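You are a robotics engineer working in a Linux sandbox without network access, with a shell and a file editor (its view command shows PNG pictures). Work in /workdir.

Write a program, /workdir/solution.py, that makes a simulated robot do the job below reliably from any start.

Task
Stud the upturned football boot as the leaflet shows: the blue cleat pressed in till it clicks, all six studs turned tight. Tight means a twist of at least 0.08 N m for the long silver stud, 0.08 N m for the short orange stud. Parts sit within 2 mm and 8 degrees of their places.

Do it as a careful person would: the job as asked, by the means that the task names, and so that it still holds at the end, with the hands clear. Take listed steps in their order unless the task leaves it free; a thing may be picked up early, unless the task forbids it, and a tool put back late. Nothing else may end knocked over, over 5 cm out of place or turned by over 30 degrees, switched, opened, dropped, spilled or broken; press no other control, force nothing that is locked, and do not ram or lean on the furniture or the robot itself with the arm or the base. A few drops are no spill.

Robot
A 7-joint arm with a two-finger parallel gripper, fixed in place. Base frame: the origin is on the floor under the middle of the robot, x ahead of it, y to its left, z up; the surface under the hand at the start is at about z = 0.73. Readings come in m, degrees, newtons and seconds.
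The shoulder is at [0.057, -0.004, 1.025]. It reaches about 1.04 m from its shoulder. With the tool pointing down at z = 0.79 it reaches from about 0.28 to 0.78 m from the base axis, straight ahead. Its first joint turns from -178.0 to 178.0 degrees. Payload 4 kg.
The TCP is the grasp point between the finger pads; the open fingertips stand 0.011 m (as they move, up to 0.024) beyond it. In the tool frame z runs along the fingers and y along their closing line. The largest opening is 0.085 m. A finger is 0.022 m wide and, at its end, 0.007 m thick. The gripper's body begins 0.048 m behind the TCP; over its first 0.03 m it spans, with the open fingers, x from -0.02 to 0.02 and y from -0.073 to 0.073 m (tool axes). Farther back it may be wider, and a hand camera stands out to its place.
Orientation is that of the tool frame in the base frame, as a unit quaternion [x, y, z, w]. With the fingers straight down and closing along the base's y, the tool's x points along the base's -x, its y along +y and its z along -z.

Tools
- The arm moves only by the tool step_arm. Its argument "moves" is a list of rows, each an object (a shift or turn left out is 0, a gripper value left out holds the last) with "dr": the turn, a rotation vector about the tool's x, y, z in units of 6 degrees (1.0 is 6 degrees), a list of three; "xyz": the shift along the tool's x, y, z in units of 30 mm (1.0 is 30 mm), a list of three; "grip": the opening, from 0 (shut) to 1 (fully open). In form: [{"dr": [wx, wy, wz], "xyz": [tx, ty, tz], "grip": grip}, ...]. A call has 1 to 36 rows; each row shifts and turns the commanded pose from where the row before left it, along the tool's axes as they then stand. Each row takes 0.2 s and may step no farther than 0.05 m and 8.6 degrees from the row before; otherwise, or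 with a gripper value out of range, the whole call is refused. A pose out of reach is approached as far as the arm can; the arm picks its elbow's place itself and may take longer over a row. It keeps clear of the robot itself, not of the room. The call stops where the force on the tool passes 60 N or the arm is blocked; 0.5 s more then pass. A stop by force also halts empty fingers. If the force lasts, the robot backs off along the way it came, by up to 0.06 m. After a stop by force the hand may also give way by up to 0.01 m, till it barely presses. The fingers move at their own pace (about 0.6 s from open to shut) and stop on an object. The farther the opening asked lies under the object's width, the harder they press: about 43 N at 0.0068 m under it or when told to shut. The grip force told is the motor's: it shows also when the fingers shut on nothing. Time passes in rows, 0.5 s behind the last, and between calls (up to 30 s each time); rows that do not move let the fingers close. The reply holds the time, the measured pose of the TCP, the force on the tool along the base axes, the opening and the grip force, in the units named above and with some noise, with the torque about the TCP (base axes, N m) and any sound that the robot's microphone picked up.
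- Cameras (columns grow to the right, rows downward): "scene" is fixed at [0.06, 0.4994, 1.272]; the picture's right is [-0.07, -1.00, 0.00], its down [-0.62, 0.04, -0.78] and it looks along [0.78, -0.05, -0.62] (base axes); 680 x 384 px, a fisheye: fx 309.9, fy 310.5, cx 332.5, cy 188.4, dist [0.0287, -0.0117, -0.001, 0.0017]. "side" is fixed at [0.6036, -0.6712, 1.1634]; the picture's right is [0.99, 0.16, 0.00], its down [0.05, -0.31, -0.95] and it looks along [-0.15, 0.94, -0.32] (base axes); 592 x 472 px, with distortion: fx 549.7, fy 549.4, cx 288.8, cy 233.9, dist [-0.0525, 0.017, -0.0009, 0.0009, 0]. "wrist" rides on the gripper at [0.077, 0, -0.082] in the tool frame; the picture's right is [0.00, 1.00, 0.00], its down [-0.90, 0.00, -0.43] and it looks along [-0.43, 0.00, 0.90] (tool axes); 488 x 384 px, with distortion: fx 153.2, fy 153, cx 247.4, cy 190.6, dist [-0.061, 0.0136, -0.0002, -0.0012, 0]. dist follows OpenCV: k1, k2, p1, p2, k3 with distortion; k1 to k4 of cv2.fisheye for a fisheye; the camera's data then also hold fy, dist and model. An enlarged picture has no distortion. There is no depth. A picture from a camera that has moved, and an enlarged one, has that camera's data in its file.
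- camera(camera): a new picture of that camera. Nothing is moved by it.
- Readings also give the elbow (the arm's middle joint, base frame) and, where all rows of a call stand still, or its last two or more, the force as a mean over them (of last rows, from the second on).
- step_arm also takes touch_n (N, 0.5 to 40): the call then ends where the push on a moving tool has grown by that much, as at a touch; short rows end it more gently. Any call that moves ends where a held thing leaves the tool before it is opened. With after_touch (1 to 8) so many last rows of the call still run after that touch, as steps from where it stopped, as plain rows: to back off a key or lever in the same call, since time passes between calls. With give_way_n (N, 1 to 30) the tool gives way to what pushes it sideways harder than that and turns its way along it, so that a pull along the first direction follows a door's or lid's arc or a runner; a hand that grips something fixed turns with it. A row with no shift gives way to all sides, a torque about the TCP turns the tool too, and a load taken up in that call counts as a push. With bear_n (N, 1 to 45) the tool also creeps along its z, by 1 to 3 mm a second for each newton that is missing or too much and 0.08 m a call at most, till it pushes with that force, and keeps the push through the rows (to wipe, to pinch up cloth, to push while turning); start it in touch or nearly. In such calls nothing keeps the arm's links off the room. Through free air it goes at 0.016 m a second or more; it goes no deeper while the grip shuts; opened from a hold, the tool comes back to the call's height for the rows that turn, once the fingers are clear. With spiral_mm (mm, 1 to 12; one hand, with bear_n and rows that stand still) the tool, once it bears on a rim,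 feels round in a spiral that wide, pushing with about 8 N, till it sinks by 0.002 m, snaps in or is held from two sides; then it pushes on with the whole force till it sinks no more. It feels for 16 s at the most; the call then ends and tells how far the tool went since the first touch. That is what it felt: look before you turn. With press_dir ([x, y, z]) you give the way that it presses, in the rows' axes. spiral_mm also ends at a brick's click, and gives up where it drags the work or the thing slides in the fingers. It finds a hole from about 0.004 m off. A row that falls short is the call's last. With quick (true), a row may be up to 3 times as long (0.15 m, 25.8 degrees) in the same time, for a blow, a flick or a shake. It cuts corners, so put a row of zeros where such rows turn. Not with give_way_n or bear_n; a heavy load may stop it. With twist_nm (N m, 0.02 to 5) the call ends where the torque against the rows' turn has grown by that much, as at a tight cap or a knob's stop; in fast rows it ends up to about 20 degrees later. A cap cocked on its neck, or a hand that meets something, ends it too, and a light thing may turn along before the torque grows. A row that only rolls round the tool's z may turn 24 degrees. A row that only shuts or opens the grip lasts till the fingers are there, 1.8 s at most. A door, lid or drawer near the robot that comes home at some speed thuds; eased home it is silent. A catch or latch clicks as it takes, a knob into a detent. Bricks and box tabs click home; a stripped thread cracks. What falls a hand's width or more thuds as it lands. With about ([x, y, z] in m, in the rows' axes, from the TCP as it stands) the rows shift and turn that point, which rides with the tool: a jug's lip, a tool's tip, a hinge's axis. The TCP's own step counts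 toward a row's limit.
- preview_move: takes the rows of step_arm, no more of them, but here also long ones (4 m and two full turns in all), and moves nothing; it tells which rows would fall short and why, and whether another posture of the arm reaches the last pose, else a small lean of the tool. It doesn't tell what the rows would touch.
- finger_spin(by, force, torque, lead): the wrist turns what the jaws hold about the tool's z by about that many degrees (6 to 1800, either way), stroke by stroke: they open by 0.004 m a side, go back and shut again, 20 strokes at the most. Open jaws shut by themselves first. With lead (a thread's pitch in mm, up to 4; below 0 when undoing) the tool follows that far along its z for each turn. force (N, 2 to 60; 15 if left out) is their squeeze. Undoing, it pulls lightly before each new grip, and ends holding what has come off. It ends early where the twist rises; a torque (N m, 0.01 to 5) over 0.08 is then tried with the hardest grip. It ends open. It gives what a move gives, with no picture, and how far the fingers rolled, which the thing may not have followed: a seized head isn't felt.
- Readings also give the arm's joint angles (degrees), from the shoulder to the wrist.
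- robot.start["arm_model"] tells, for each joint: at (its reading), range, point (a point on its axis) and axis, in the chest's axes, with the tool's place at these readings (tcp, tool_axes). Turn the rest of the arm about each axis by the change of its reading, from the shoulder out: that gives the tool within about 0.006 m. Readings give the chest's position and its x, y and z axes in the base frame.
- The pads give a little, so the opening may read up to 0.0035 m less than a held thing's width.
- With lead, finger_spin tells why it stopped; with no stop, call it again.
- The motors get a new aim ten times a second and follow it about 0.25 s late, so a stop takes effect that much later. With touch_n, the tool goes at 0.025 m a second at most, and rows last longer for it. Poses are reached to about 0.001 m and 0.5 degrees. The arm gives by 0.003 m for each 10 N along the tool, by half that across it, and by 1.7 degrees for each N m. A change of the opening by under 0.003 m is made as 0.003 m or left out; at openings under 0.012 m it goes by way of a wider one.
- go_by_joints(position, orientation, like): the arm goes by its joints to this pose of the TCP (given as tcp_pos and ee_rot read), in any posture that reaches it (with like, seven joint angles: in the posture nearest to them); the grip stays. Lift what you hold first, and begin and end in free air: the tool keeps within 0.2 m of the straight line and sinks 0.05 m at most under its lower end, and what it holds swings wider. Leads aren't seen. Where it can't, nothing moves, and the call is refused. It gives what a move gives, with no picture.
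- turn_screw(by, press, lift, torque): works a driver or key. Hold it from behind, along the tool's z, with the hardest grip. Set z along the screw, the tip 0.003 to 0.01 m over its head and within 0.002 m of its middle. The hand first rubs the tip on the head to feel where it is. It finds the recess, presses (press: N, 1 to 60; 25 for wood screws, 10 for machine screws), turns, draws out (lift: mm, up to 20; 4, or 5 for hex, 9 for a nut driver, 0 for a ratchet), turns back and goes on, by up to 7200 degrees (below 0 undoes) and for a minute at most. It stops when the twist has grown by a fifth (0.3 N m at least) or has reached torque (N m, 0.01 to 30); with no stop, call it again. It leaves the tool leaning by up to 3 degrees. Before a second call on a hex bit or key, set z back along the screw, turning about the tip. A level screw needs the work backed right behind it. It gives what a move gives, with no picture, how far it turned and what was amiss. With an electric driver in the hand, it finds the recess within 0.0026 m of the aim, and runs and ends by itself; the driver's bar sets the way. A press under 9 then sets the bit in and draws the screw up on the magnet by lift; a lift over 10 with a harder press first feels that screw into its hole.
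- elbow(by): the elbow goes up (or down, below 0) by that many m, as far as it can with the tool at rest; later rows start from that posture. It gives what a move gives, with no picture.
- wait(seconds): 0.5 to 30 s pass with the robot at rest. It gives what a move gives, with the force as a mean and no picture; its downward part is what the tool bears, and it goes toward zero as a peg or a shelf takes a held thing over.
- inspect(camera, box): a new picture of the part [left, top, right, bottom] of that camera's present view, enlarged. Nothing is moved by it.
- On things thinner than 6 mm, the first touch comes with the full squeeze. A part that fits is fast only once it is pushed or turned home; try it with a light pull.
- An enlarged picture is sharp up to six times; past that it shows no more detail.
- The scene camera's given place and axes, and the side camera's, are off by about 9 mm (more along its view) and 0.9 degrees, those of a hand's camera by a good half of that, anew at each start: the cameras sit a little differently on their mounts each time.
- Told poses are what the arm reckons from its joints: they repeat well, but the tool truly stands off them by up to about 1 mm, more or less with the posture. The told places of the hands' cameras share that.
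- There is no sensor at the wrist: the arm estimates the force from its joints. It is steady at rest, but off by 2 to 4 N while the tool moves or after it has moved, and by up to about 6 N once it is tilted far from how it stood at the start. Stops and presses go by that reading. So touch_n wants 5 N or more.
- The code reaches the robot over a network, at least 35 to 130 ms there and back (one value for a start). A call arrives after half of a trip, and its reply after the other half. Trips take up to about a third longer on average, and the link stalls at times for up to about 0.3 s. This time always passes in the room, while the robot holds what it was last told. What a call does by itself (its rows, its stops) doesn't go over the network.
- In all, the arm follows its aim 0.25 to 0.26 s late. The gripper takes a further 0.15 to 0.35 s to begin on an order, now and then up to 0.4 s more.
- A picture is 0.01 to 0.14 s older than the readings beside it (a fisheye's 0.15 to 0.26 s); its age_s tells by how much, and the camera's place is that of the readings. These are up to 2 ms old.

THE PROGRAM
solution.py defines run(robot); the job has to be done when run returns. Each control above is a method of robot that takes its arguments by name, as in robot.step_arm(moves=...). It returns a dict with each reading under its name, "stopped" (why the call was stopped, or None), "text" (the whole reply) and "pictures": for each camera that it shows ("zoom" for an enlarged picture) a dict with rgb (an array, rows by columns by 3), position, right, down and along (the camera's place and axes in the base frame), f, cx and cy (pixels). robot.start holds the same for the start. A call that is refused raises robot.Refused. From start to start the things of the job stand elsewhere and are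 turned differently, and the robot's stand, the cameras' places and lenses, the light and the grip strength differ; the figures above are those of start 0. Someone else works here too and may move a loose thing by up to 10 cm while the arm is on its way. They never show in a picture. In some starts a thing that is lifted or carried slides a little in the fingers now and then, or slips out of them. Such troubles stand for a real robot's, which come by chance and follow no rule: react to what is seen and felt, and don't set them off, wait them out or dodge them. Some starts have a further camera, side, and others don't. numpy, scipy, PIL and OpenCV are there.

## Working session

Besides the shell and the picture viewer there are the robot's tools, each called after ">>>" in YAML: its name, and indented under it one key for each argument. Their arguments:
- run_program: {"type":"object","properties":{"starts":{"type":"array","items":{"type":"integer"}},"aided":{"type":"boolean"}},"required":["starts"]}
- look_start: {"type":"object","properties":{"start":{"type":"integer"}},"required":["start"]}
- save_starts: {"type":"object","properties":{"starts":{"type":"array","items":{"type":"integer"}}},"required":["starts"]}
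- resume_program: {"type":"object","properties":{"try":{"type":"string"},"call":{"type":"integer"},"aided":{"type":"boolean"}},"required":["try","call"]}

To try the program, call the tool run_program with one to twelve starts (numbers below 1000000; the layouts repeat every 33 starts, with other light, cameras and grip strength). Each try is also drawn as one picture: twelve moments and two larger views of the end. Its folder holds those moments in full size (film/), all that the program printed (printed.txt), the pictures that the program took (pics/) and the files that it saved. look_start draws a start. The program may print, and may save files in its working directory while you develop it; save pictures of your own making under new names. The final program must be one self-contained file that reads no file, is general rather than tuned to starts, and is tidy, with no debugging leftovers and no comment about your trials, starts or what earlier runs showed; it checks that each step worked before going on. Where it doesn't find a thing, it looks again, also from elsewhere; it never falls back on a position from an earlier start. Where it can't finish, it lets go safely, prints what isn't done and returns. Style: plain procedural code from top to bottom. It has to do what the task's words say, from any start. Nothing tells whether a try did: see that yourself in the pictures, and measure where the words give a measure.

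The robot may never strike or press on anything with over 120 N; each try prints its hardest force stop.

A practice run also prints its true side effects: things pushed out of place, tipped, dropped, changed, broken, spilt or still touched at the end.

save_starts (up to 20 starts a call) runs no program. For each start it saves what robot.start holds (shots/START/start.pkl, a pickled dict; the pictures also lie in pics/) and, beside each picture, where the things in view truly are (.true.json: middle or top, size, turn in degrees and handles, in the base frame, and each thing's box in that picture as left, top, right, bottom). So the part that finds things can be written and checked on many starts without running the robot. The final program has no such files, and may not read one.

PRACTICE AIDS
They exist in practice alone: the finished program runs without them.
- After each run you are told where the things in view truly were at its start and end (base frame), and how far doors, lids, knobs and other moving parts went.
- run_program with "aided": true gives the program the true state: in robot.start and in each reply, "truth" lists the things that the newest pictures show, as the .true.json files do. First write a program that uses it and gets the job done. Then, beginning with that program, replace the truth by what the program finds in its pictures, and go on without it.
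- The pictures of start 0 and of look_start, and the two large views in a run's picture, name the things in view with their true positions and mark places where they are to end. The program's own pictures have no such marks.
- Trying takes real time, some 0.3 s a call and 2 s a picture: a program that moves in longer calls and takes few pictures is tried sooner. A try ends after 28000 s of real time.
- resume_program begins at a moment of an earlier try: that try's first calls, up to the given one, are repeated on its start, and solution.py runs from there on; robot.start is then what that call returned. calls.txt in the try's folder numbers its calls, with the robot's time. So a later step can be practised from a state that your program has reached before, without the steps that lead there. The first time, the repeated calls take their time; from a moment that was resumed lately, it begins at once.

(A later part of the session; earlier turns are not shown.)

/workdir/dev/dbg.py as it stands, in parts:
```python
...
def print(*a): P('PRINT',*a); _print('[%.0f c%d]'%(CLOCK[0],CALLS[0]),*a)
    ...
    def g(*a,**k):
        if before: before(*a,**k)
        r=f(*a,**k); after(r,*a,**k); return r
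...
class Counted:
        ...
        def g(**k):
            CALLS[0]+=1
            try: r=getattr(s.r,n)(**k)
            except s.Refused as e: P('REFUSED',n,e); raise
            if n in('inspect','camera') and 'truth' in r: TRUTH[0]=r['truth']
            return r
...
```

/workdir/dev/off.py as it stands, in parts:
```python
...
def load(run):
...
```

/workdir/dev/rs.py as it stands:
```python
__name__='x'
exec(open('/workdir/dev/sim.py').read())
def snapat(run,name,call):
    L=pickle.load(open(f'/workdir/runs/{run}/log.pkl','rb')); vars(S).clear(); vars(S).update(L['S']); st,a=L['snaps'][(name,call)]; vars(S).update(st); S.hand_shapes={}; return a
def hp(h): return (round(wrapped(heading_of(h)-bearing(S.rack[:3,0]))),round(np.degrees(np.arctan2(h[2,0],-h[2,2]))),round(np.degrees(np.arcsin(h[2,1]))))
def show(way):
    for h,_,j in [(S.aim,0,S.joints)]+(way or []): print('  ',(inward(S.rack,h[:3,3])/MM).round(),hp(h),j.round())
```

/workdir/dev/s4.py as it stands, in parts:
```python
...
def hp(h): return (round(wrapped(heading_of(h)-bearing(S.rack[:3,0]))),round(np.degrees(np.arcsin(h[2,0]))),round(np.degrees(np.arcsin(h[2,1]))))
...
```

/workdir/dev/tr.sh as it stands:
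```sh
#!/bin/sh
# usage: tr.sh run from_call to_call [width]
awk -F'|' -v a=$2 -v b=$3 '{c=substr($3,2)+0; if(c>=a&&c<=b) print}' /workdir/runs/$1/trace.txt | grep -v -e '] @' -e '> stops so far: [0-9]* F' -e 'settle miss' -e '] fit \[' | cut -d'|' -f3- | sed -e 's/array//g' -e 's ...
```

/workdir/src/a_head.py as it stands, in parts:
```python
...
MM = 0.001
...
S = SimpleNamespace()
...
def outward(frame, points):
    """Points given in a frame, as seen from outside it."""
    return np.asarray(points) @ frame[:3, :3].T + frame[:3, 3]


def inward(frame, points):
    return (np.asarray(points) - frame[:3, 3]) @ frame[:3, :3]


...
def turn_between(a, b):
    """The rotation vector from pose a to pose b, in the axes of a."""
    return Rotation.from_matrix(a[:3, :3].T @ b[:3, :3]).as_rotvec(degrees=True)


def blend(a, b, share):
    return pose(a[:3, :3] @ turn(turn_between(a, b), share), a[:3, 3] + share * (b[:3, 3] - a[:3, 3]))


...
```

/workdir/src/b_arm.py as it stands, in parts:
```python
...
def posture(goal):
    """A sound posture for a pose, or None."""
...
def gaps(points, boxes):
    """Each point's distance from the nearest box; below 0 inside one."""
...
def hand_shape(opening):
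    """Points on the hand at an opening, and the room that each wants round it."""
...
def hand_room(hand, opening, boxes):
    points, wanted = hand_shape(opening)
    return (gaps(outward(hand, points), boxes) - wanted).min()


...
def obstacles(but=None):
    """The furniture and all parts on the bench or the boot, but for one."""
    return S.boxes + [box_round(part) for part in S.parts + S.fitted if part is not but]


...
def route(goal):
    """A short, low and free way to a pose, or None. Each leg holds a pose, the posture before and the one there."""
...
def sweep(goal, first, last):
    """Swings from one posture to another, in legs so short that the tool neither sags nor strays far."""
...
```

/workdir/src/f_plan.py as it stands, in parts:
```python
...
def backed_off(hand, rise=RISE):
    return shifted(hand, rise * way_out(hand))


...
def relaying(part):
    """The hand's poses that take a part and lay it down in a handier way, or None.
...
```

>>> run_program:
  starts: [57,35,36,38,41,42,43,44,45,46,48,50]
  aided: true

```text
start 57: the program ran to its end; ended at 1021 s after 600 calls; force stops 0; side effects: none; picture: runs/024_start57/film.png
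truly, at the start (base frame, m): blue centre cleat middle [0.713, -0.02, 0.736], turned 157.0 degrees; long silver stud middle [0.446, 0.151, 0.738], turned -163.0 degrees; long silver stud middle [0.578, -0.023, 0.738], turned -118.0 degrees; short orange stud middle [0.705, -0.086, 0.75], turned 9.0 degrees; short orange stud middle [0.548, 0.142, 0.738], turned -100.0 degrees; short orange stud middle [0.595, 0.136, 0.738], turned -90.0 degrees; short orange stud middle [0.562, 0.177, 0.738], turned -176.0 degrees; boot leaflet middle [0.424, 0.369, 0.863], turned -42.0 degrees
truly, at the end (base frame, m): blue centre cleat middle [0.762, 0.078, 0.866], turned 135.0 degrees; long silver stud middle [0.671, 0.201, 0.874], turned 125.0 degrees; long silver stud middle [0.64, 0.17, 0.874], turned -135.0 degrees; short orange stud middle [0.761, 0.122, 0.872], turned -75.0 degrees; short orange stud middle [0.72, 0.081, 0.872], turned 105.0 degrees; short orange stud middle [0.801, 0.069, 0.872], turned 175.0 degrees; short orange stud middle [0.768, 0.036, 0.872], turned -65.0 degrees; black heel tip middle [0.842, -0.162, 0.745], turned 45.0 degrees; black heel tip middle [0.889, -0.115, 0.745], turned 45.0 degrees
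[90 c62] Setback: the blue cleat is not where it was seen.
[1021 c600] The cleat is in and all six studs are tight.
end t=1021 real=1531 calls=600 views=165 fitted=7

start 35: the program ran to its end; ended at 1037 s after 577 calls; force stops 0; side effects: none; picture: runs/024_start35/film.png
truly, at the start (base frame, m): blue centre cleat middle [0.527, -0.543, 0.736], turned 95.0 degrees; long silver stud middle [0.459, -0.26, 0.738], turned -129.0 degrees; long silver stud middle [0.529, -0.186, 0.738], turned -59.0 degrees; short orange stud middle [0.526, -0.391, 0.738], turned 8.0 degrees; short orange stud middle [0.487, -0.37, 0.75], turned 99.0 degrees; short orange stud middle [0.552, -0.439, 0.738], turned -55.0 degrees; short orange stud middle [0.577, -0.257, 0.738], turned 56.0 degrees; boot leaflet middle [0.553, 0.067, 0.863], turned -94.0 degrees
truly, at the end (base frame, m): blue centre cleat middle [0.644, -0.383, 0.866], turned 90.0 degrees; long silver stud middle [0.624, -0.232, 0.874], turned 0.0 degrees; long silver stud middle [0.666, -0.232, 0.874], turned 140.0 degrees; short orange stud middle [0.618, -0.418, 0.872], turned 120.0 degrees; short orange stud middle [0.675, -0.351, 0.872], turned 60.0 degrees; short orange stud middle [0.617, -0.351, 0.872], turned 60.0 degrees; short orange stud middle [0.665, -0.418, 0.872], turned -50.0 degrees; black heel tip middle [0.531, -0.61, 0.745], turned 0.0 degrees; black heel tip middle [0.597, -0.61, 0.745], turned 0.0 degrees
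[1037 c577] The cleat is in and all six studs are tight.
end t=1037 real=1540 calls=577 views=158 fitted=7

start 36: the program ran to its end; ended at 1227 s after 704 calls; force stops 0; side effects: none; picture: runs/024_start36/film.png
truly, at the start (base frame, m): blue centre cleat middle [0.583, 0.012, 0.736], turned -64.0 degrees; long silver stud middle [0.545, 0.053, 0.738], turned -147.0 degrees; long silver stud middle [0.708, -0.058, 0.738], turned 70.0 degrees; short orange stud middle [0.379, 0.108, 0.738], turned 64.0 degrees; short orange stud middle [0.726, -0.089, 0.738], turned -19.0 degrees; short orange stud middle [0.514, -0.042, 0.738], turned -71.0 degrees; short orange stud middle [0.466, 0.025, 0.738], turned -57.0 degrees
truly, at the end (base frame, m): blue centre cleat middle [0.691, 0.078, 0.866], turned 135.0 degrees; long silver stud middle [0.57, 0.17, 0.874], turned 105.0 degrees; long silver stud middle [0.6, 0.201, 0.874], turned 125.0 degrees; short orange stud middle [0.69, 0.122, 0.872], turned 175.0 degrees; short orange stud middle [0.697, 0.036, 0.872], turned 108.0 degrees; short orange stud middle [0.649, 0.081, 0.872], turned 105.0 degrees; short orange stud middle [0.731, 0.069, 0.872], turned 125.0 degrees; black heel tip middle [0.771, -0.162, 0.745], turned 45.0 degrees; black heel tip middle [0.818, -0.115, 0.745], turned 45.0 degrees
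[298 c179] Setback: the long silver stud has slid too far in the fingers.
[1227 c704] The cleat is in and all six studs are tight.
end t=1227 real=1706 calls=704 views=188 fitted=7

start 38: the program ran to its end; ended at 1755 s after 1039 calls; force stops 0; side effects: none; picture: runs/024_start38/film.png
truly, at the start (base frame, m): blue centre cleat middle [0.675, -0.036, 0.736], turned 142.0 degrees; long silver stud middle [0.686, -0.177, 0.738], turned -25.0 degrees; long silver stud middle [0.622, -0.126, 0.738], turned 78.0 degrees; short orange stud middle [0.444, 0.057, 0.738], turned -149.0 degrees; short orange stud middle [0.529, -0.038, 0.738], turned 179.0 degrees; short orange stud middle [0.587, 0.063, 0.738], turned 120.0 degrees; short orange stud middle [0.568, -0.083, 0.738], turned 146.0 degrees; boot leaflet middle [0.449, 0.296, 0.863], turned -46.0 degrees
truly, at the end (base frame, m): blue centre cleat middle [0.762, 0.007, 0.866], turned 135.0 degrees; long silver stud middle [0.64, 0.1, 0.874], turned 85.0 degrees; long silver stud middle [0.671, 0.13, 0.87], turned -95.0 degrees; short orange stud middle [0.72, 0.011, 0.872], turned 105.0 degrees; short orange stud middle [0.768, -0.035, 0.872], turned 175.0 degrees; short orange stud middle [0.801, -0.002, 0.872], turned 165.0 degrees; short orange stud middle [0.761, 0.052, 0.872], turned 165.0 degrees; black heel tip middle [0.842, -0.233, 0.745], turned 45.0 degrees; black heel tip middle [0.889, -0.186, 0.745], turned 45.0 degrees
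[185 c105] Setback: the blue cleat has slid too far in the fingers.
[274 c151] Setback: the blue cleat has slid too far in the fingers.
[1318 c804] Setback: the short orange stud is not where it was seen.
[1755 c1039] The cleat is in and all six studs are tight.
end t=1755 real=2231 calls=1039 views=225 fitted=7

start 41: the program ran to its end; ended at 990 s after 601 calls; force stops 0; side effects: none; picture: runs/024_start41/film.png
truly, at the start (base frame, m): blue centre cleat middle [0.487, 0.152, 0.736], turned -65.0 degrees; long silver stud middle [0.53, 0.113, 0.738], turned -100.0 degrees; long silver stud middle [0.468, 0.025, 0.738], turned 43.0 degrees; short orange stud middle [0.664, -0.146, 0.738], turned 74.0 degrees; short orange stud middle [0.594, 0.025, 0.738], turned -161.0 degrees; short orange stud middle [0.388, 0.139, 0.738], turned 75.0 degrees; short orange stud middle [0.607, -0.134, 0.738], turned -116.0 degrees; boot leaflet middle [0.347, 0.375, 0.863], turned -44.0 degrees
truly, at the end (base frame, m): blue centre cleat middle [0.691, 0.078, 0.866], turned 135.0 degrees; long silver stud middle [0.57, 0.17, 0.874], turned 104.0 degrees; long silver stud middle [0.6, 0.201, 0.874], turned 126.0 degrees; short orange stud middle [0.69, 0.122, 0.872], turned 175.0 degrees; short orange stud middle [0.731, 0.069, 0.872], turned 125.0 degrees; short orange stud middle [0.697, 0.036, 0.872], turned 105.0 degrees; short orange stud middle [0.649, 0.081, 0.872], turned -75.0 degrees; black heel tip middle [0.771, -0.162, 0.745], turned 45.0 degrees; black heel tip middle [0.818, -0.115, 0.745], turned 45.0 degrees
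[85 c57] Setback: the blue cleat is not where it was seen.
[990 c601] The cleat is in and all six studs are tight.
end t=990 real=1437 calls=601 views=177 fitted=7

start 42: the program ran to its end; ended at 1318 s after 737 calls; force stops 0; side effects: none; picture: runs/024_start42/film.png
truly, at the start (base frame, m): blue centre cleat middle [0.728, 0.052, 0.736], turned 63.0 degrees; long silver stud middle [0.552, 0.062, 0.738], turned -151.0 degrees; long silver stud middle [0.486, 0.119, 0.738], turned -148.0 degrees; short orange stud middle [0.637, -0.014, 0.738], turned 1.0 degrees; short orange stud middle [0.317, 0.25, 0.738], turned -135.0 degrees; short orange stud middle [0.551, -0.068, 0.738], turned -107.0 degrees; short orange stud middle [0.441, 0.059, 0.738], turned 21.0 degrees; boot leaflet middle [0.306, 0.461, 0.863], turned -43.0 degrees
truly, at the end (base frame, m): blue centre cleat middle [0.62, 0.149, 0.866], turned 135.0 degrees; long silver stud middle [0.53, 0.272, 0.874], turned -175.0 degrees; long silver stud middle [0.499, 0.241, 0.874], turned 165.0 degrees; short orange stud middle [0.62, 0.193, 0.872], turned 175.0 degrees; short orange stud middle [0.66, 0.14, 0.872], turned -175.0 degrees; short orange stud middle [0.579, 0.152, 0.872], turned 165.0 degrees; short orange stud middle [0.627, 0.106, 0.872], turned 104.0 degrees; black heel tip middle [0.701, -0.091, 0.745], turned 45.0 degrees; black heel tip middle [0.747, -0.045, 0.745], turned 45.0 degrees
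[73 c63] Setback: there is no way to the blue cleat.
[106 c92] Setback: there is no way to the blue cleat.
[148 c122] Setback: the blue cleat is not where it was seen.
[1318 c737] The cleat is in and all six studs are tight.
end t=1318 real=2011 calls=737 views=248 fitted=7

start 43: the program ran to its end; ended at 1110 s after 665 calls; force stops 0; side effects: none; picture: runs/024_start43/film.png
truly, at the start (base frame, m): blue centre cleat middle [0.518, 0.127, 0.736], turned -152.0 degrees; long silver stud middle [0.375, 0.129, 0.738], turned -89.0 degrees; long silver stud middle [0.53, 0.064, 0.738], turned 34.0 degrees; short orange stud middle [0.572, 0.081, 0.738], turned 23.0 degrees; short orange stud middle [0.675, -0.083, 0.738], turned 16.0 degrees; short orange stud middle [0.468, 0.126, 0.738], turned -79.0 degrees; short orange stud middle [0.392, 0.219, 0.738], turned 172.0 degrees
truly, at the end (base frame, m): blue centre cleat middle [0.656, 0.114, 0.866], turned 135.0 degrees; long silver stud middle [0.565, 0.236, 0.874], turned 65.0 degrees; long silver stud middle [0.534, 0.206, 0.874], turned 105.0 degrees; short orange stud middle [0.695, 0.104, 0.872], turned 125.0 degrees; short orange stud middle [0.614, 0.117, 0.872], turned 104.0 degrees; short orange stud middle [0.662, 0.071, 0.872], turned 105.0 degrees; short orange stud middle [0.655, 0.158, 0.872], turned 175.0 degrees; black heel tip middle [0.736, -0.127, 0.745], turned 45.0 degrees; black heel tip middle [0.783, -0.08, 0.745], turned 45.0 degrees
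[1110 c665] The cleat is in and all six studs are tight.
end t=1110 real=1585 calls=665 views=183 fitted=7

start 44: the program ran to its end; ended at 1040 s after 628 calls; force stops 0; side effects: none; picture: runs/024_start44/film.png
truly, at the start (base frame, m): blue centre cleat middle [0.62, 0.094, 0.736], turned 133.0 degrees; long silver stud middle [0.484, 0.201, 0.738], turned -135.0 degrees; long silver stud middle [0.436, 0.189, 0.738], turned -62.0 degrees; short orange stud middle [0.709, 0.002, 0.738], turned -21.0 degrees; short orange stud middle [0.658, 0.049, 0.738], turned -172.0 degrees; short orange stud middle [0.484, 0.094, 0.738], turned 101.0 degrees; short orange stud middle [0.57, 0.13, 0.738], turned -98.0 degrees
truly, at the end (base frame, m): blue centre cleat middle [0.726, 0.114, 0.866], turned 136.0 degrees; long silver stud middle [0.636, 0.236, 0.874], turned 125.0 degrees; long silver stud middle [0.605, 0.206, 0.874], turned 105.0 degrees; short orange stud middle [0.726, 0.158, 0.872], turned 175.0 degrees; short orange stud middle [0.733, 0.071, 0.872], turned 105.0 degrees; short orange stud middle [0.766, 0.104, 0.872], turned 155.0 degrees; short orange stud middle [0.685, 0.117, 0.872], turned 105.0 degrees; black heel tip middle [0.807, -0.127, 0.745], turned 45.0 degrees; black heel tip middle [0.853, -0.08, 0.745], turned 45.0 degrees; worn heel tip middle [0.898, -0.202, 0.87], turned 45.0 degrees
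[1040 c628] The cleat is in and all six studs are tight.
end t=1040 real=1522 calls=628 views=179 fitted=7

start 45: the program ran to its end; ended at 1115 s after 663 calls; force stops 0; side effects: none; picture: runs/024_start45/film.png
truly, at the start (base frame, m): blue centre cleat middle [0.661, 0.053, 0.736], turned -9.0 degrees; long silver stud middle [0.439, 0.128, 0.738], turned -59.0 degrees; long silver stud middle [0.485, 0.088, 0.738], turned -147.0 degrees; short orange stud middle [0.735, -0.004, 0.738], turned -126.0 degrees; short orange stud middle [0.685, -0.058, 0.738], turned 75.0 degrees; short orange stud middle [0.442, 0.225, 0.738], turned 46.0 degrees; short orange stud middle [0.524, 0.161, 0.738], turned 65.0 degrees
truly, at the end (base frame, m): blue centre cleat middle [0.691, 0.149, 0.866], turned 135.0 degrees; long silver stud middle [0.57, 0.241, 0.874], turned 105.0 degrees; long silver stud middle [0.6, 0.272, 0.874], turned 125.0 degrees; short orange stud middle [0.69, 0.193, 0.872], turned 175.0 degrees; short orange stud middle [0.649, 0.152, 0.872], turned 105.0 degrees; short orange stud middle [0.731, 0.14, 0.872], turned 75.0 degrees; short orange stud middle [0.697, 0.106, 0.872], turned 105.0 degrees; black heel tip middle [0.771, -0.091, 0.745], turned 45.0 degrees; black heel tip middle [0.818, -0.045, 0.745], turned 45.0 degrees
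[855 c528] Setback: there is no way to the boot.
[1115 c663] The cleat is in and all six studs are tight.
end t=1115 real=1570 calls=663 views=191 fitted=7

start 46: the program ran to its end; ended at 1059 s after 642 calls; force stops 0; side effects: none; picture: runs/024_start46/film.png
truly, at the start (base frame, m): blue centre cleat middle [0.697, 0.079, 0.736], turned -78.0 degrees; long silver stud middle [0.432, 0.292, 0.738], turned -128.0 degrees; long silver stud middle [0.428, 0.228, 0.738], turned 113.0 degrees; short orange stud middle [0.519, 0.269, 0.738], turned -179.0 degrees; short orange stud middle [0.444, 0.175, 0.738], turned 148.0 degrees; short orange stud middle [0.688, -0.063, 0.738], turned -107.0 degrees; short orange stud middle [0.654, 0.124, 0.738], turned 7.0 degrees
truly, at the end (base frame, m): blue centre cleat middle [0.727, 0.184, 0.866], turned 135.0 degrees; long silver stud middle [0.605, 0.277, 0.874], turned 93.0 degrees; long silver stud middle [0.636, 0.307, 0.874], turned 125.0 degrees; short orange stud middle [0.766, 0.175, 0.872], turned 174.0 degrees; short orange stud middle [0.726, 0.228, 0.872], turned 165.0 degrees; short orange stud middle [0.685, 0.187, 0.872], turned 105.0 degrees; short orange stud middle [0.733, 0.142, 0.872], turned 164.0 degrees; black heel tip middle [0.807, -0.056, 0.745], turned 45.0 degrees; black heel tip middle [0.853, -0.009, 0.745], turned 45.0 degrees
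[589 c384] Setback: the short orange stud is not where it was seen.
[924 c573] Setback: the arm was stopped on its way: the arm was blocked (hand on something outside); the commanded pose is now the measured one.
[1059 c642] The cleat is in and all six studs are tight.
end t=1059 real=1555 calls=642 views=172 fitted=7

start 48: the program ran to its end; ended at 3435 s after 1420 calls; force stops 0; side effects: fb stud2 on the floor; picture: runs/024_start48/film.png
truly, at the start (base frame, m): blue centre cleat middle [0.461, 0.031, 0.736], turned -151.0 degrees; long silver stud middle [0.567, -0.062, 0.738], turned 133.0 degrees; long silver stud middle [0.514, 0.137, 0.738], turned -103.0 degrees; short orange stud middle [0.591, 0.088, 0.738], turned 128.0 degrees; short orange stud middle [0.354, 0.139, 0.738], turned 47.0 degrees; short orange stud middle [0.538, 0.097, 0.738], turned -74.0 degrees; short orange stud middle [0.64, -0.144, 0.738], turned 150.0 degrees
truly, at the end (base frame, m): blue centre cleat middle [0.656, 0.114, 0.866], turned 135.0 degrees; long silver stud middle [0.565, 0.236, 0.874], turned 125.0 degrees; long silver stud middle [0.534, 0.206, 0.874], turned 115.0 degrees; short orange stud middle [0.352, -0.02, 0.008], turned -177.0 degrees; short orange stud middle [0.614, 0.117, 0.872], turned 105.0 degrees; short orange stud middle [0.695, 0.104, 0.872], turned 125.0 degrees; short orange stud middle [0.655, 0.158, 0.872], turned 175.0 degrees; black heel tip middle [0.736, -0.127, 0.745], turned 45.0 degrees; black heel tip middle [0.783, -0.08, 0.745], turned 45.0 degrees
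[688 c427] Setback: the arm was stopped on its way: stopped in row 19: the held thing left the tool; the commanded pose is now the measured one.
[1154 c717] Setback: no loose short orange stud was found.
[1299 c821] Setback: no loose short orange stud was found.
[1640 c917] Setback: no loose short orange stud was found.
[2015 c1015] Setback: no loose short orange stud was found.
[2324 c1111] Setback: no loose short orange stud was found.
[2693 c1214] Setback: no loose short orange stud was found.
[3023 c1316] Setback: no loose short orange stud was found.
[3418 c1414] Setback: no loose short orange stud was found.
[3435 c1420] Not done, still to be fitted: short orange stud.
end t=3435 real=4763 calls=1420 views=658 fitted=6

start 50: the program ran to its end; ended at 1650 s after 854 calls; force stops 1, the hardest at 66 N; side effects: none; picture: runs/024_start50/film.png
truly, at the start (base frame, m): blue centre cleat middle [0.532, 0.084, 0.736], turned -31.0 degrees; long silver stud middle [0.68, -0.024, 0.738], turned -120.0 degrees; long silver stud middle [0.491, -0.012, 0.738], turned -22.0 degrees; short orange stud middle [0.518, 0.135, 0.738], turned 19.0 degrees; short orange stud middle [0.392, 0.128, 0.738], turned 32.0 degrees; short orange stud middle [0.642, -0.002, 0.738], turned -102.0 degrees; short orange stud middle [0.686, -0.111, 0.738], turned 54.0 degrees; worn heel tip middle [0.863, -0.237, 0.87], turned 45.0 degrees
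truly, at the end (base frame, m): blue centre cleat middle [0.691, 0.078, 0.866], turned -45.0 degrees; long silver stud middle [0.57, 0.17, 0.874], turned 105.0 degrees; long silver stud middle [0.6, 0.201, 0.874], turned 126.0 degrees; short orange stud middle [0.731, 0.069, 0.872], turned 125.0 degrees; short orange stud middle [0.697, 0.036, 0.872], turned 105.0 degrees; short orange stud middle [0.649, 0.081, 0.872], turned 105.0 degrees; short orange stud middle [0.69, 0.122, 0.872], turned 175.0 degrees; black heel tip middle [0.771, -0.162, 0.745], turned 45.0 degrees; black heel tip middle [0.818, -0.115, 0.745], turned 45.0 degrees; worn heel tip middle [0.863, -0.237, 0.87], turned 45.0 degrees
[214 c124] Setback: the blue cleat did not go into its hole.
[353 c179] Setback: the blue cleat did not go into its hole.
[534 c238] Setback: the blue cleat did not go into its hole.
[549 c243] Setback: the arm was stopped on its way: the force on the tool passed its limit at 66 N (the readings are from after the stop); the commanded pose is now the measured one.
[1046 c523] Setback: the short orange stud has slid too far in the fingers.
[1650 c854] The cleat is in and all six studs are tight.
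end t=1650 real=2181 calls=854 views=226 fitted=7
```

```bash
cd /workdir; echo == 48; sh dev/tr.sh 024_start48 405 430 220 | grep -v identify; echo == 50; sh dev/tr.sh 024_start50 50 300 220 | grep -v -e 'identify [so]' -e leaflet -e survey
```

```text
== 48
c405|v127] standing 1.33 [0. 0.1 5. ] 25 {'name': 'short orange stud', 'centre': [0.655, 0.158, 0.872], 'size': [0.016, 0.018, 0.02], 'yaw': 175.0, 'tilt': 0, 'foot_top_z': [0.862, 0.882]}
c405|v127] work namespace(heading=60, lean=0, stroke=120, seat=([0.61, 0.12, 0.86]), turned=None)
c409|v128] leaflet 0.77 [-174.14 -9.65 -13.97]
c417|v136] survey o(31.6,93.1,-8.0)t90b173/1.19 o(-172.5,-39.0,-8.0)t90b92/1.13 o(-13.3,62.3,-8.0)t90b-29/0.89
c417|v136] move relay o(31.6,93.1,-8.0)t90b173/1.19 (-86, -32, 0) (-170, -32, 0) [183.95 39.91 -8.67]
c425|v137] pick None w20.3
c426|v137] REFUSED go_by_joints it found no way there; nothing moved
c427|v137] > heard: thud | stopped in row 19: the held thing left the tool; the commanded pose is now the measured one F [-0.3, 2.5, 0.0]
c427|v137] PRINT Setback: the arm was stopped on its way: stopped in row 19: the held thing left the tool; the commanded pose is now the measured one.
c428|v137] > heard: thud F [-0.3, 2.5, 0.0]
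== 50
c58|v38] move take c(-57.8,48.6,-10.2)t90b-76/1.49 (-76, 0, 0) False False
c62|v39] identify cleat [-58. 49. -10.] c(-58.0,48.7,-10.2)t90b-76/1.43 TRUE ('centre', ([ 0.38, 0.07, -0.09]), 90)
c66|v39] pick None w20.8
c68|v40] held w20.8 prior [-7.81 -0. -4.4 ] a90 fit [-7.73 -0.6 -4.34] a90 1.53 free [-7.8 -0.6 -4.19] a91 1.69 TRUE (([-6.83, -0.5 , -4.09]), 90, 90)
c73|v41] held w20.8 prior [-7.73 0. -4.34] a90 fit [-7.65 -0.43 -4.27] a90 1.18 free [-7.8 -0.4 -4.19] a90 1.23 TRUE (([-7.69, -0.14, -4.78]), 0, 0)
c80|v41] touch -3.83 off [0.32 0.18] (90, 90, 0)
c81|v41] in -6.02 off [ 0.35 -0.14]
c85|v42] identify cleat [138. -0. 2.] c(137.9,0.4,2.5)t0b45/1.47 TRUE ('centre', ([0.43, 0.29, 0.57]), 0)
c85|v42] move take c(137.9,0.4,2.5)t0b45/1.47 (1, 0, 0) False False
c92|v43] identify cleat [138. 0. 2.] c(137.9,0.8,2.5)t0b45/1.40 TRUE ('centre', ([0.73, 0.49, 0.57]), 0)
c96|v43] pick None w11.9
c100|v44] held w11.9 prior [-0.15 0. -0.57] a0 fit [ 0.58 0.03 -0.04] a0 1.10 free [-0.43 -0. -0.31] a22 1.39 TRUE (([0.73, 0.7 , 1. ]), 0, 0)
c101|v45] sole misses [[-0.31, 0.65], [-0.35, 0.61]]
c103|v45] touch -0.70 off [0.26 0.07] (0, 22, 0)
c104|v45] > the tool went since the first touch: [-0.0043, 0.0008, -0.0015] F [7.7, -2.7, 4.4]
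c107|v46] held w11.9 prior [-0.43 0. -0.31] a22 fit [-0.11 -0.15 -0.08] a22 1.30 free [-0.11 -0.15 -0.08] a21 1.31 TRUE (([ 0.34, -0.11, 1.1 ]), 24, 3)
c109|v46] touch 2.50 off [-5.35 4.93] (0, 22, 0)
c110|v46] > the tool went since the first touch: [0.002, -0.0044, -0.0051] | stopped in row 3: it sank and bears again, or is held from two sides; the commanded pose is now the measured one F [1.6, -0.2, -1.7]
c113|v47] held w11.9 prior [-0.11 0. -0.08] a22 fit [-0.51 -0.47 -0.37] a22 1.28 free [-0.39 -0.47 -0.36] a20 1.34 TRUE (([0.48, 0.49, 0.49]), 22, 2)
c120|v47] touch -1.46 off [-0.38 0.28] (0, 23, 0)
c121|v47] > the tool went since the first touch: [-0.0018, 0.0025, -0.0012] F [-4.2, -2.2, 6.5]
c124|v48] held w11.9 prior [-0.51 0. -0.37] a22 fit [-0.43 -0.09 -0.31] a22 1.28 free [-0.3 -0.09 -0.17] a19 1.34 TRUE (([0.89, 0.47, 0.56]), 22, 1)
c124|v48] PRINT Setback: the blue cleat did not go into its hole.
c129|v48] > stopped in row 25: the force on the tool changed by as much as was asked; the commanded pose now lies on the row's line, as far along as the tool got F [1.8, 0.9, 0.2]
c139|v52] identify cleat [47. 43. -8.] c(46.1,42.5,-6.5)t0b45/1.37 TRUE ('centre', ([ 0.46, 0.01, -0.43]), 2)
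c147|v60] move take c(46.1,42.5,-6.5)t0b45/1.37 (-69, 0, 0) False False
c151|v61] identify cleat [46. 43. -7.] c(45.6,42.3,-6.5)t0b45/1.27 TRUE ('centre', ([-0.02, 0.14, -0.43]), 2)
c155|v61] pick None w11.9
c159|v62] held w11.9 prior [-0.41 -0. -0.57] a-0 fit [ 1.37 -0.44 0.73] a-0 1.02 free [ 0.1 -0.45 0.16] a24 1.32 TRUE (([-0.94, -0.44, 3.2 ]), 0, 0)
c160|v63] sole misses [[-0.32, 0.08], [-0.25, -0.08]]
c161|v63] > out of reach, approached as far as the arm can: row 4 (row 4: joint 4, 6 at its end (1 is at the shoulder); short by 0.003 m and 3.0 degrees) F [2.7, -0.1, 0.9]
c163|v63] touch 1.15 off [ 0.21 -0.56] (180, 21, 0)
c164|v63] > out of reach, approached as far as the arm can: row 3 (row 3: joint 4, 6 at its end (1 is at the shoulder); short by 0.0 m and 0.0 degrees) | the tool went since the first touch: [0.002, -0.0025, -0.0015] F [
c167|v64] held w11.9 prior [0.1 0. 0.16] a24 fit [-0.07 -0.14 0.05] a24 1.27 free [-0.03 -0.16 0.01] a24 1.28 TRUE (([-0.72, 0.07, 2.45]), 21, 4)
c168|v64] > out of reach, approached as far as the arm can: row 1 (row 1: joint 4, 6 at its end (1 is at the shoulder); short by 0.005 m and 2.0 degrees) F [0.9, -0.5, 0.2]
c169|v64] touch 4.63 off [ 6.11 -5.97] (179, 21, 1)
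c170|v64] > out of reach, approached as far as the arm can: row 3 (row 3: joint 4 at its end (1 is at the shoulder); short by 0.0 m and 0.0 degrees) | the tool went since the first touch: [-0.0038, 0.0046, -0.0056] | sto
c173|v65] held w11.9 prior [-0.07 -0. 0.05] a24 fit [-0.15 -0.3 -0.01] a24 1.26 free [-0.07 -0.27 0.05] a23 1.27 TRUE (([-1.04, -0.62, 2.69]), 20, 4)
c174|v65] > out of reach, approached as far as the arm can: row 1 (row 1: joint 4, 6 at its end (1 is at the shoulder); short by 0.008 m and 2.0 degrees) F [2.3, 0.5, 0.6]
c175|v65] touch 11.38 off [ 1.67 -1.33] (179, 21, 0)
c176|v65] > the tool went since the first touch: [0.0007, 0.0009, -0.0001] | stopped in row 3: it sank and bears again, or is held from two sides; the commanded pose is now the measured one F [1.9, -0.4, 1.0]
c179|v66] held w11.9 prior [-0.15 -0. -0.01] a24 fit [-0.55 -0.49 -0.3 ] a24 1.23 free [-0.39 -0.46 -0.19] a22 1.29 TRUE (([-1.01, -0.28, 1.8 ]), 19, 4)
c179|v66] PRINT Setback: the blue cleat did not go into its hole.
c181|v66] > out of reach, approached as far as the arm can: row 1 (row 1: joint 4, 6 at its end (1 is at the shoulder); short by 0.007 m and 0.0 degrees) F [2.9, 0.3, 0.6]
c184|v66] > stopped in row 24: the force on the tool changed by as much as was asked; the commanded pose now lies on the row's line, as far along as the tool got F [1.1, -0.5, 0.9]
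c196|v72] identify cleat [52. 42. -8.] c(51.1,41.9,-6.5)t0b45/1.23 TRUE ('centre', ([0.56, 0.01, 0.57]), 0)
c202|v78] move take c(51.1,41.9,-6.5)t0b45/1.23 (-98, 0, 0) False False
c206|v79] identify cleat [51. 42. -7.] c(50.4,42.3,-6.5)t0b45/1.31 TRUE ('centre', ([0.3 , 0.79, 0.57]), 0)
c210|v79] pick None w11.9
c214|v80] held w11.9 prior [ 0.38 0. -0.37] a-0 fit [ 1.84 -0.06 0.69] a-0 1.03 free [ 0.72 -0.04 0.24] a23 1.31 TRUE (([0.24, 0. , 1.9 ]), 0, 0)
c215|v81] sole misses [[-0.42, 0.15], [-0.33, 0.06]]
c217|v81] > out of reach, approached as far as the arm can: row 1 (row 1: joint 4, 6 at its end (1 is at the shoulder); short by 0.004 m and 0.0 degrees) F [5.2, 0.8, 4.1]
c220|v81] touch 0.12 off [-0.55 0.46] (180, 22, 1)
c221|v81] > out of reach, approached as far as the arm can: row 2, 3 (row 2: joint 4, 6 at its end (1 is at the shoulder); short by 0.0 m and 0.0 degrees) | the tool went since the first touch: [0.0016, -0.002, -0.0013] 
c224|v82] held w11.9 prior [ 0.72 -0. 0.24] a23 fit [ 0.32 -0.08 -0.05] a23 1.28 free [ 0.32 -0.09 -0.05] a22 1.30 TRUE (([ 0.53, -0.18, 2.27]), 24, 1)
c226|v82] > out of reach, approached as far as the arm can: row 1 (row 1: joint 4, 6 at its end (1 is at the shoulder); short by 0.005 m and 0.0 degrees) F [3.0, -2.9, 9.1]
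c227|v82] touch 3.35 off [-2.11 -4.2 ] (179, 22, 0)
c228|v82] > out of reach, approached as far as the arm can: row 3 (row 3: joint 4, 6 at its end (1 is at the shoulder); short by 0.0 m and 0.0 degrees) | the tool went since the first touch: [0.0005, 0.0008, -0.0003] F [
c231|v83] held w11.9 prior [ 0.32 0. -0.05] a23 fit [ 0.48 -0.16 0.07] a23 1.39 free [ 0.4 -0.18 0.01] a24 1.40 TRUE (([ 0.44, -0.61, 1.97]), 22, 1)
c233|v83] > out of reach, approached as far as the arm can: row 1 (row 1: joint 4, 6 at its end (1 is at the shoulder); short by 0.005 m and 0.0 degrees) F [3.1, -1.3, 6.9]
c234|v83] touch 1.21 off [-2.46 3.15] (-180, 23, 1)
c235|v83] > out of reach, approached as far as the arm can: row 3 (row 3: joint 4, 6 at its end (1 is at the shoulder); short by 0.0 m and 0.0 degrees) | the tool went since the first touch: [0.0013, -0.002, -0.0011] F [
c236|v83] > out of reach, approached as far as the arm can: row 6 (row 6: joint 4, 6 at its end (1 is at the shoulder); short by 0.004 m and 0.0 degrees) F [1.2, -0.2, 1.9]
c238|v84] held w11.9 prior [0.48 0. 0.07] a23 fit [ 0.15 -0.14 -0.16] a23 1.35 free [ 0.19 -0.13 -0.21] a22 1.36 TRUE (([ 0.45, -0.3 , 1.96]), 23, 1)
c238|v84] PRINT Setback: the blue cleat did not go into its hole.
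c240|v84] > out of reach, approached as far as the arm can: row 3 (row 3: joint 4, 6 at its end (1 is at the shoulder); short by 0.006 m and 0.0 degrees) F [2.6, -0.7, -0.5]
c241|v84] REFUSED go_by_joints it found no way there; nothing moved
c242|v84] > out of reach, approached as far as the arm can: row 11 (row 11: joint 6, 7 at its end (1 is at the shoulder); short by 0.007 m and 7.0 degrees) F [1.6, 1.7, 0.5]
c243|v84] > stopped: the force on the tool passed its limit at 66 N (the readings are from after the stop); the commanded pose is now the measured one F [-1.8, 0.4, 2.3]
c243|v84] PRINT Setback: the arm was stopped on its way: the force on the tool passed its limit at 66 N (the readings are from after the stop); the commanded pose is now the measured one.
c249|v84] > stopped in row 24: the force on the tool changed by as much as was asked; the commanded pose now lies on the row's line, as far along as the tool got F [0.4, -0.6, 0.9]
c258|v87] identify cleat [-23. 35. -8.] c(-22.7,35.8,-10.2)t90b-160/1.40 TRUE ('centre', ([ 0.16, 0.01, -0.09]), 90)
c267|v96] move relay c(-22.7,35.8,-10.2)t90b-160/1.40 (-71, 0, 0) (90, 0, 0) [220. 44. -14.5]
c271|v97] identify cleat [-23. 36. -10.] c(-22.7,36.5,-10.2)t90b-160/1.57 TRUE ('centre', ([ 0.65, 0.41, -0.09]), 90)
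c275|v97] pick None w19.2
c283|v98] identify cleat [220. 44. -10.] c(220.4,44.7,-10.2)t90b0/1.51 TRUE ('centre', ([ 0.07, 0.14, -0.09]), 90)
c283|v98] move take c(220.4,44.7,-10.2)t90b0/1.51 (0, 0, 0) False False
c287|v99] identify cleat [220. 45. -10.] c(220.1,45.2,-10.2)t90b0/1.63 TRUE ('centre', ([ 0.22, 0.61, -0.09]), 90)
c292|v99] pick None w20.8
c294|v100] held w20.8 prior [-7.78 -0. -3.89] a90 fit [-7.93 -0.18 -4.01] a90 1.38 free [-8. -0.2 -3.86] a91 1.47 TRUE (([-7.65, -0.08, -4.08]), 90, 90)
c300|v101] held w20.8 prior [-7.93 0. -4.01] a90 fit [-7.78 -0.34 -3.89] a90 1.17 free [-7.78 -0.34 -3.89] a91 1.21 TRUE (([-7.54, 0.41, -4.27]), 0, 0)
```

```bash
cd /workdir && echo == 46; sh dev/tr.sh 024_start46 555 590 220 | grep -v -e 'identify.*None' -e leaflet; echo == 45; sh dev/tr.sh 024_start45 505 532 220 | grep -v -e leaflet; echo == 42;  sh dev/tr.sh 024_start42 60 150 220 | grep -v -e 'identify [so]' -e leaflet -e survey; echo == 38; sh dev/tr.sh 024_start38 60 200 220 | grep -v -e 'identify [so]' -e leaflet -e survey; echo == 36; sh dev/tr.sh 024_start36 160 180 220
```

```text
== 46
c555|v154] standing 1.23 [0. 0.7 2.5] 23 {'name': 'short orange stud', 'centre': [0.766, 0.175, 0.872], 'size': [0.016, 0.018, 0.02], 'yaw': 174.0, 'tilt': 0, 'foot_top_z': [0.862, 0.882]}
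c555|v154] work namespace(heading=60, lean=10, stroke=60, seat=([0.73, 0.14, 0.86]), turned=None)
c561|v157] identify orange [52. 64. -8.] o(50.8,63.1,-8.0)t90b51/0.96 TRUE ('orange', ([ 1.66, -0.58, -0.27]), 90)
c562|v158] survey o(50.8,63.1,-8.0)t90b51/0.96
c562|v158] move relay o(50.8,63.1,-8.0)t90b51/0.96 (-48, -16, 0) (-145, -16, 0) [180.04 38.77 -11.47]
c566|v159] identify orange [51. 63. -8.] o(49.7,63.4,-8.0)t90b51/1.21 TRUE ('orange', ([ 1.16, 0.42, -0.27]), 90)
c570|v159] pick None w20.3
c571|v159] REFUSED go_by_joints it found no way there; nothing moved
c572|v159] > out of reach, approached as far as the arm can: row 18 (row 18: joint 7 at its end (1 is at the shoulder); short by 0.004 m and 6.0 degrees) F [0.1, -0.2, 2.5]
c573|v159] > stopped: the arm was blocked (hand on something outside); the commanded pose is now the measured one F [-2.4, -2.9, 1.7]
c573|v159] PRINT Setback: the arm was stopped on its way: the arm was blocked (hand on something outside); the commanded pose is now the measured one.
c587|v162] identify orange [181. 36. -8.] o(181.1,34.9,-8.0)t90b31/1.04 TRUE ('orange', ([ 1.16, -1.18, -0.27]), 90)
c588|v163] survey o(181.1,34.9,-8.0)t90b31/1.04
c588|v163] move take o(181.1,34.9,-8.0)t90b31/1.04 (31, 0, 0) False False
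== 45
c505|v160] held w18.3 prior [-6.1 -0. -5.63] a90 fit [-6.1 0.2 -5.63] a90 1.12 free [-6.1 0.2 -5.58] a89 1.14 TRUE (([-6.03, -0.4 , -5. ]), 90, 90)
c511|v161] held w18.3 prior [-6.1 0. -5.63] a90 fit [-5.94 0.01 -5.5 ] a90 1.27 free [-5.86 0.03 -5.39] a89 1.33 TRUE (([-6.41, -0.49, -5.41]), 0, 0)
c513|v161] touch -3.86 off [-0.08 0.07] (75, 90, 0)
c514|v161] in -5.06 off [ 0.12 -0.13]
c518|v162] identify orange [46. 0. 4.] o(45.8,0.1,4.0)t0b44/1.19 TRUE ('orange', ([ 0.14, -0.44, 0.13]), 0)
c518|v162] move take o(45.8,0.1,4.0)t0b44/1.19 (46, 0, 0) False False
c524|v163] identify orange [46. 0. 4.] o(45.9,0.4,4.0)t0b44/1.22 TRUE ('orange', ([ 0.44, -0.34, 0.13]), 0)
c528|v163] pick None w16.0
c528|v163] NO WAY (30, 0, 0)
c528|v163] PRINT Setback: there is no way to the boot.
== 42
c62|v39] identify cleat [204. 160. -8.] c(203.0,166.3,-10.2)t90b18/1.46 TRUE ('centre', ([ 1.49, -0.67, -0.22]), 90)
c62|v39] move take c(203.0,166.3,-10.2)t90b18/1.46 (19, -8, 0) False False
c63|v39] NO WAY (19, -8, 0)
c63|v39] PRINT Setback: there is no way to the blue cleat.
c91|v56] identify cleat [204. 160. -8.] c(203.1,166.5,-10.2)t90b18/1.47 TRUE ('centre', ([ 1.69, -0.67, -0.22]), 90)
c91|v56] move take c(203.1,166.5,-10.2)t90b18/1.47 (18, -8, 0) False False
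c92|v56] NO WAY (18, -8, 0)
c92|v56] PRINT Setback: there is no way to the blue cleat.
c117|v70] identify cleat [200. 158. -8.] c(203.0,166.0,-10.2)t90b18/1.42 TRUE ('centre', ([ 1.29, -0.87, -0.22]), 90)
c117|v70] move take c(203.0,166.0,-10.2)t90b18/1.42 (18, -8, 0) False False
c122|v71] identify cleat [203. 166. -10.] None TRUE None
c122|v71] PRINT Setback: the blue cleat is not where it was seen.
== 38
c62|v39] identify cleat [ 28. 65. -10.] c(28.1,64.9,-10.2)t90b97/1.60 TRUE ('centre', ([ 1.32, 0.98, -0.48]), 90)
c66|v39] pick None w25.2
c74|v40] identify cleat [180. 39. -10.] c(180.7,38.7,-10.2)t90b89/1.61 TRUE ('centre', ([ 0.87, 0.71, -0.48]), 90)
c74|v40] move relay c(180.7,38.7,-10.2)t90b89/1.61 (90, 0, 0) (-100, 0, 0) [179.39 35.55 -14.5 ]
c78|v41] identify cleat [181. 39. -10.] c(180.1,38.4,-10.2)t90b89/1.43 TRUE ('centre', ([ 0.26, 0.84, -0.48]), 90)
c82|v41] pick None w20.8
c89|v42] identify cleat [179. 39. -10.] c(179.7,39.3,-10.2)t90b-99/1.55 TRUE ('centre', ([ 0.61, 0.84, -0.48]), 90)
c89|v42] move take c(179.7,39.3,-10.2)t90b-99/1.55 (-99, -8, 0) False False
c93|v43] identify cleat [180. 39. -10.] c(179.8,39.9,-10.2)t90b-99/1.44 TRUE ('centre', ([ 1.11, 1.11, -0.48]), 90)
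c97|v43] pick None w20.8
c99|v44] held w20.8 prior [-8.2 0. -1.78] a82 fit [-8.12 -0.2 -1.71] a82 1.42 free [-8.23 -0.21 -1.63] a84 1.64 TRUE (([-6.1 , 0.23, -2.86]), 90, 90)
c105|v45] held w20.8 prior [-8.12 -0. -1.71] a82 fit [-7.97 0. -1.58] a82 1.51 free [-8.08 -0.01 -1.5 ] a83 1.57 TRUE (([-8.05, 0.56, -4.35]), 0, 0)
c105|v45] PRINT Setback: the blue cleat has slid too far in the fingers.
c120|v48] identify cleat [177. 44. -8.] c(178.4,45.5,-10.2)t90b-70/1.63 TRUE ('centre', ([ 1.11, 1.12, -0.48]), 90)
c135|v61] move take c(178.4,45.5,-10.2)t90b-70/1.63 (-70, -8, 0) False False
c139|v62] identify cleat [178. 46. -10.] c(177.7,45.4,-10.2)t90b-70/1.48 TRUE ('centre', ([ 0.5 , 1.58, -0.48]), 90)
c143|v62] pick None w20.8
c145|v63] held w20.8 prior [-7.95 0. -2. ] a82 fit [-7.88 0.06 -1.93] a82 1.45 free [-7.99 0.04 -1.85] a84 1.52 TRUE (([-6.22, 0.55, -2.22]), 90, 90)
c151|v64] held w20.8 prior [-7.88 -0. -1.93] a82 fit [-7.72 0.05 -1.8 ] a82 1.48 free [-7.84 0.05 -1.72] a82 1.54 TRUE (([-8.9 , 0.47, -4.01]), 0, 0)
c151|v64] PRINT Setback: the blue cleat has slid too far in the fingers.
c166|v67] identify cleat [178. 45. -8.] c(178.8,46.1,-10.2)t90b-69/1.63 TRUE ('centre', ([ 1.81, 1.22, -0.48]), 90)
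c180|v79] move take c(178.8,46.1,-10.2)t90b-69/1.63 (-69, -8, 0) False False
c184|v80] identify cleat [179. 46. -10.] c(178.3,45.9,-10.2)t90b-70/1.50 TRUE ('centre', ([ 1.24, 1.49, -0.48]), 90)
c188|v80] pick None w20.8
c190|v81] held w20.8 prior [-8.41 0. -1.35] a82 fit [-8.56 -0.35 -1.48] a82 1.61 free [-8.67 -0.35 -1.4 ] a84 1.76 TRUE (([-5.74, -0.08, -3.51]), 90, 90)
c196|v82] held w20.8 prior [-8.56 -0. -1.48] a82 fit [-8.26 -0.35 -1.22] a82 1.50 free [-8.26 -0.35 -1.22] a83 1.59 TRUE (([-8.09, 0.43, -4.57]), 0, 0)
c198|v82] touch -4.16 off [-0.01 0.63] (90, 82, 0)
c199|v82] in -5.89 off [0.59 0.18]
== 36
c163|v58] identify silver [180. 40. -8.] s(180.2,40.2,-8.0)t90b-79/1.23 TRUE ('silver', ([ 0.37, -0.34, 0. ]), 90)
c163|v58] move take s(180.2,40.2,-8.0)t90b-79/1.23 (-80, 0, 0) False False
c167|v59] identify silver [180. 40. -8.] s(180.0,40.4,-8.0)t90b-79/1.38 TRUE ('silver', ([ 0.37, -0.04, 0. ]), 90)
c171|v59] pick None w18.3
c173|v60] held w18.3 prior [-4.22 -0. -5.51] a90 fit [-4.14 0.07 -5.44] a90 1.37 free [-4.31 0.07 -5.36] a91 1.39 TRUE (([-3.61, 0.48, -5.5 ]), 90, 90)
c179|v61] held w16.0 prior [-4.14 -0. -5.44] a90 fit [-6.15 -0.34 -7.1 ] a90 0.72 free [-6.22 -0.34 -7.16] a93 0.83 TRUE (([-4.2 , 0.26, -9.45]), 3, 0)
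c179|v61] PRINT Setback: the long silver stud has slid too far in the fingers.
```

```bash
cd /workdir && cat dev/s4.py | head -30; cat > dev/r5.py <<'E'
exec(open('/workdir/dev/rs.py').read())
def before(run,name,call):
    L=pickle.load(open(f'/workdir/runs/{run}/log.pkl','rb'))
    return snapat(run,name,max(c for n,c in L['snaps'] if n==name and c<=call))
def why(h,w,boxes):
    pts,want=hand_shape(w); g=np.array([gaps(outward(h,pts),[b])-want for b in boxes]); b,p=np.unravel_index(g.argmin(),g.shape)
    return 'room %.1f box %d pt %s'%(g.min()/MM,b,(pts[p]/MM).round())
if len(sys.argv)>1:
  for run,call in (('024_start48',426),('024_start46',571),('023_start20',514)):
    part,hand,op=before(run,'come_to',call)
    first,put=relaying(part); print(run,hp(first),hp(put))
    S.parts=[p for p in S.parts if p is not part]; S.held=SimpleNamespace(kind=part.kind,pose=np.linalg.inv(first)@part.pose)
    S.aim=S.hand=backed_off(first); S.joints=posture(S.aim); S.width=.02
    way=route(backed_off(put)); show(way)
    def swing(g,j):
        print('    swing',(inward(S.rack,g[:3,3])/MM).round(),hp(g),j.round(),'turn',np.linalg.norm(turn_between(S.aim,g)).round(),'line room',[round(hand_room(blend(S.aim,g,s),.02,obstacles())/MM) for s in np.linspace(0,1,9)]); S.aim=g
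    for leg in way: sweep(*leg)
E
OMP_NUM_THREADS=1 python3 dev/r5.py 1
```

```text
__name__='x'
exec(open('/workdir/dev/sim.py').read())
NM='bench rack plate heel fore ped mast sheet brace foot collar post strap wall tips shoes shelf'.split()+['part']*9
def why(hand,op,boxes):
    pts,w=hand_shape(op)
    for rise,room in ((0, 0.0005), (0.008, 0.0005), (0.02, 0.001), (0.035, 0.0035)):
        P=outward(backed_off(hand,rise),pts); g=np.array([gaps(P,[b])-w for b in boxes]); i,j=np.unravel_index(g.argmin(),g.shape)
        if g.min()<room: return '%s@%d:%s'%(NM[i],rise/MM,'tip' if pts[j,2]>-.039 else 'cam' if pts[j,0]>.05 else 'link' if abs(pts[j,0])<.021 and pts[j,2]>-.116 else 'body')
    j=posture(backed_off(hand))
    return 'ik' if j is None or solve_joints(hand,j) is None else 'ok'
def hp(h): return (round(wrapped(heading_of(h)-bearing(S.rack[:3,0]))),round(np.degrees(np.arcsin(h[2,0]))),round(np.degrees(np.arcsin(h[2,1]))))
if len(sys.argv)>1:
  for s,u,v in ((18,-149,96),(20,-138,90),(23,-135,88),(32,-155,45),(27,182,166)):
    setup(s); part=min(S.parts,key=lambda p:np.linalg.norm(inward(S.rack,middle(p))[:2]/MM-[u,v])); B=obstacles(part)
    R=[(why(h,opening_for(part,h),B),h) for h in loose_grasps(part)]
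    print(s,[desc(p) for p in S.parts],collections.Counter(r for r,_ in R).most_common(12),[hp(h) for r,h in R if r=='ok'][:8],[hp(h) for r,h in R if r=='ik'][:5])
    print('   spots',(inward(S.rack,free_spots(part,B))[:,:2]/MM).round().tolist())
  for s in (5,8,12,21):
    setup(s); part=[p for p in S.parts if p.kind==CLEAT][0]; B=obstacles(part); print(s,[desc(p) for p in S.parts])
    for sp in free_spots(part,B):
        print('  ',(inward(S.rack,sp)[:2]/MM).round(),[why(resting(CLEAT,S.rack[:3,:3]@turn(Z,b)@turn(Y,90)@turn(Z,90),sp,.73)@side_hold(270,90,4),.028,B) for b in (-110,-90,-70,-45,0,45,90)])
024_start48 (-86, -32, 0) (-170, -32, 0)
   [32. 87. 26.] (-86, -32, 0) [ -9.  42.  -3. 113. -77.  25. -53.]
   [138. -15.  54.] (121, -9, 16) [  2.  37.   2. 103.  25.  29.  54.]
   [174.  38.  26.] (-170, -32, 0) [  9.  44.   4. 106.  74.  19.  70.]
    swing [138. -15.  54.] (121, -9, 16) [  2.  37.   2. 103.  25.  29.  54.] turn 150.0 line room [21, 30, 34, 30, 30, 34, 38, 33, 27]
    swing [174.  38.  26.] (-170, -32, 0) [  9.  44.   4. 106.  74.  19.  70.] turn 71.0 line room [27, 21, 22, 27, 32, 29, 24, 19, 16]
024_start46 (-48, -16, 0) (-145, -16, 0)
   [54. 59. 24.] (-48, -16, 0) [  2.  53.  -1.  73. -19.  53. -85.]
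   [146. -15.  54.] (149, -2, 12) [ -1.  45.  -0.  84.  -1.  39. 105.]
   [176.  36.  24.] (-145, -16, 0) [  3.  51.   0.  77.   6.  36. 162.]
    swing [146. -15.  54.] (149, -2, 12) [ -1.  45.  -0.  84.  -1.  39. 105.] turn 162.0 line room [13, 29, 29, 29, 32, 36, 40, 45, 50]
    swing [176.  36.  24.] (-145, -16, 0) [  3.  51.   0.  77.   6.  36. 162.] turn 67.0 line room [50, 46, 42, 38, 34, 30, 27, 24, 23]
023_start20 (-91, -32, 0) (-175, -32, 0)
   [21. 88. 26.] (-91, -32, 0) [-17.  41.  -2. 115. -77.  26. -50.]
   [142. -15.  54.] (116, -9, 16) [ -7.  38.   2. 101.  22.  29.  59.]
   [182.  39.  26.] (-175, -32, 0) [  1.  45.   5. 103.  69.  17.  77.]
    swing [142. -15.  54.] (116, -9, 16) [ -7.  38.   2. 101.  22.  29.  59.] turn 150.0 line room [22, 29, 33, 30, 30, 34, 38, 26, 23]
    swing [182.  39.  26.] (-175, -32, 0) [  1.  45.   5. 103.  69.  17.  77.] turn 71.0 line room [23, 16, 15, 18, 23, 29, 25, 17, 12]
```

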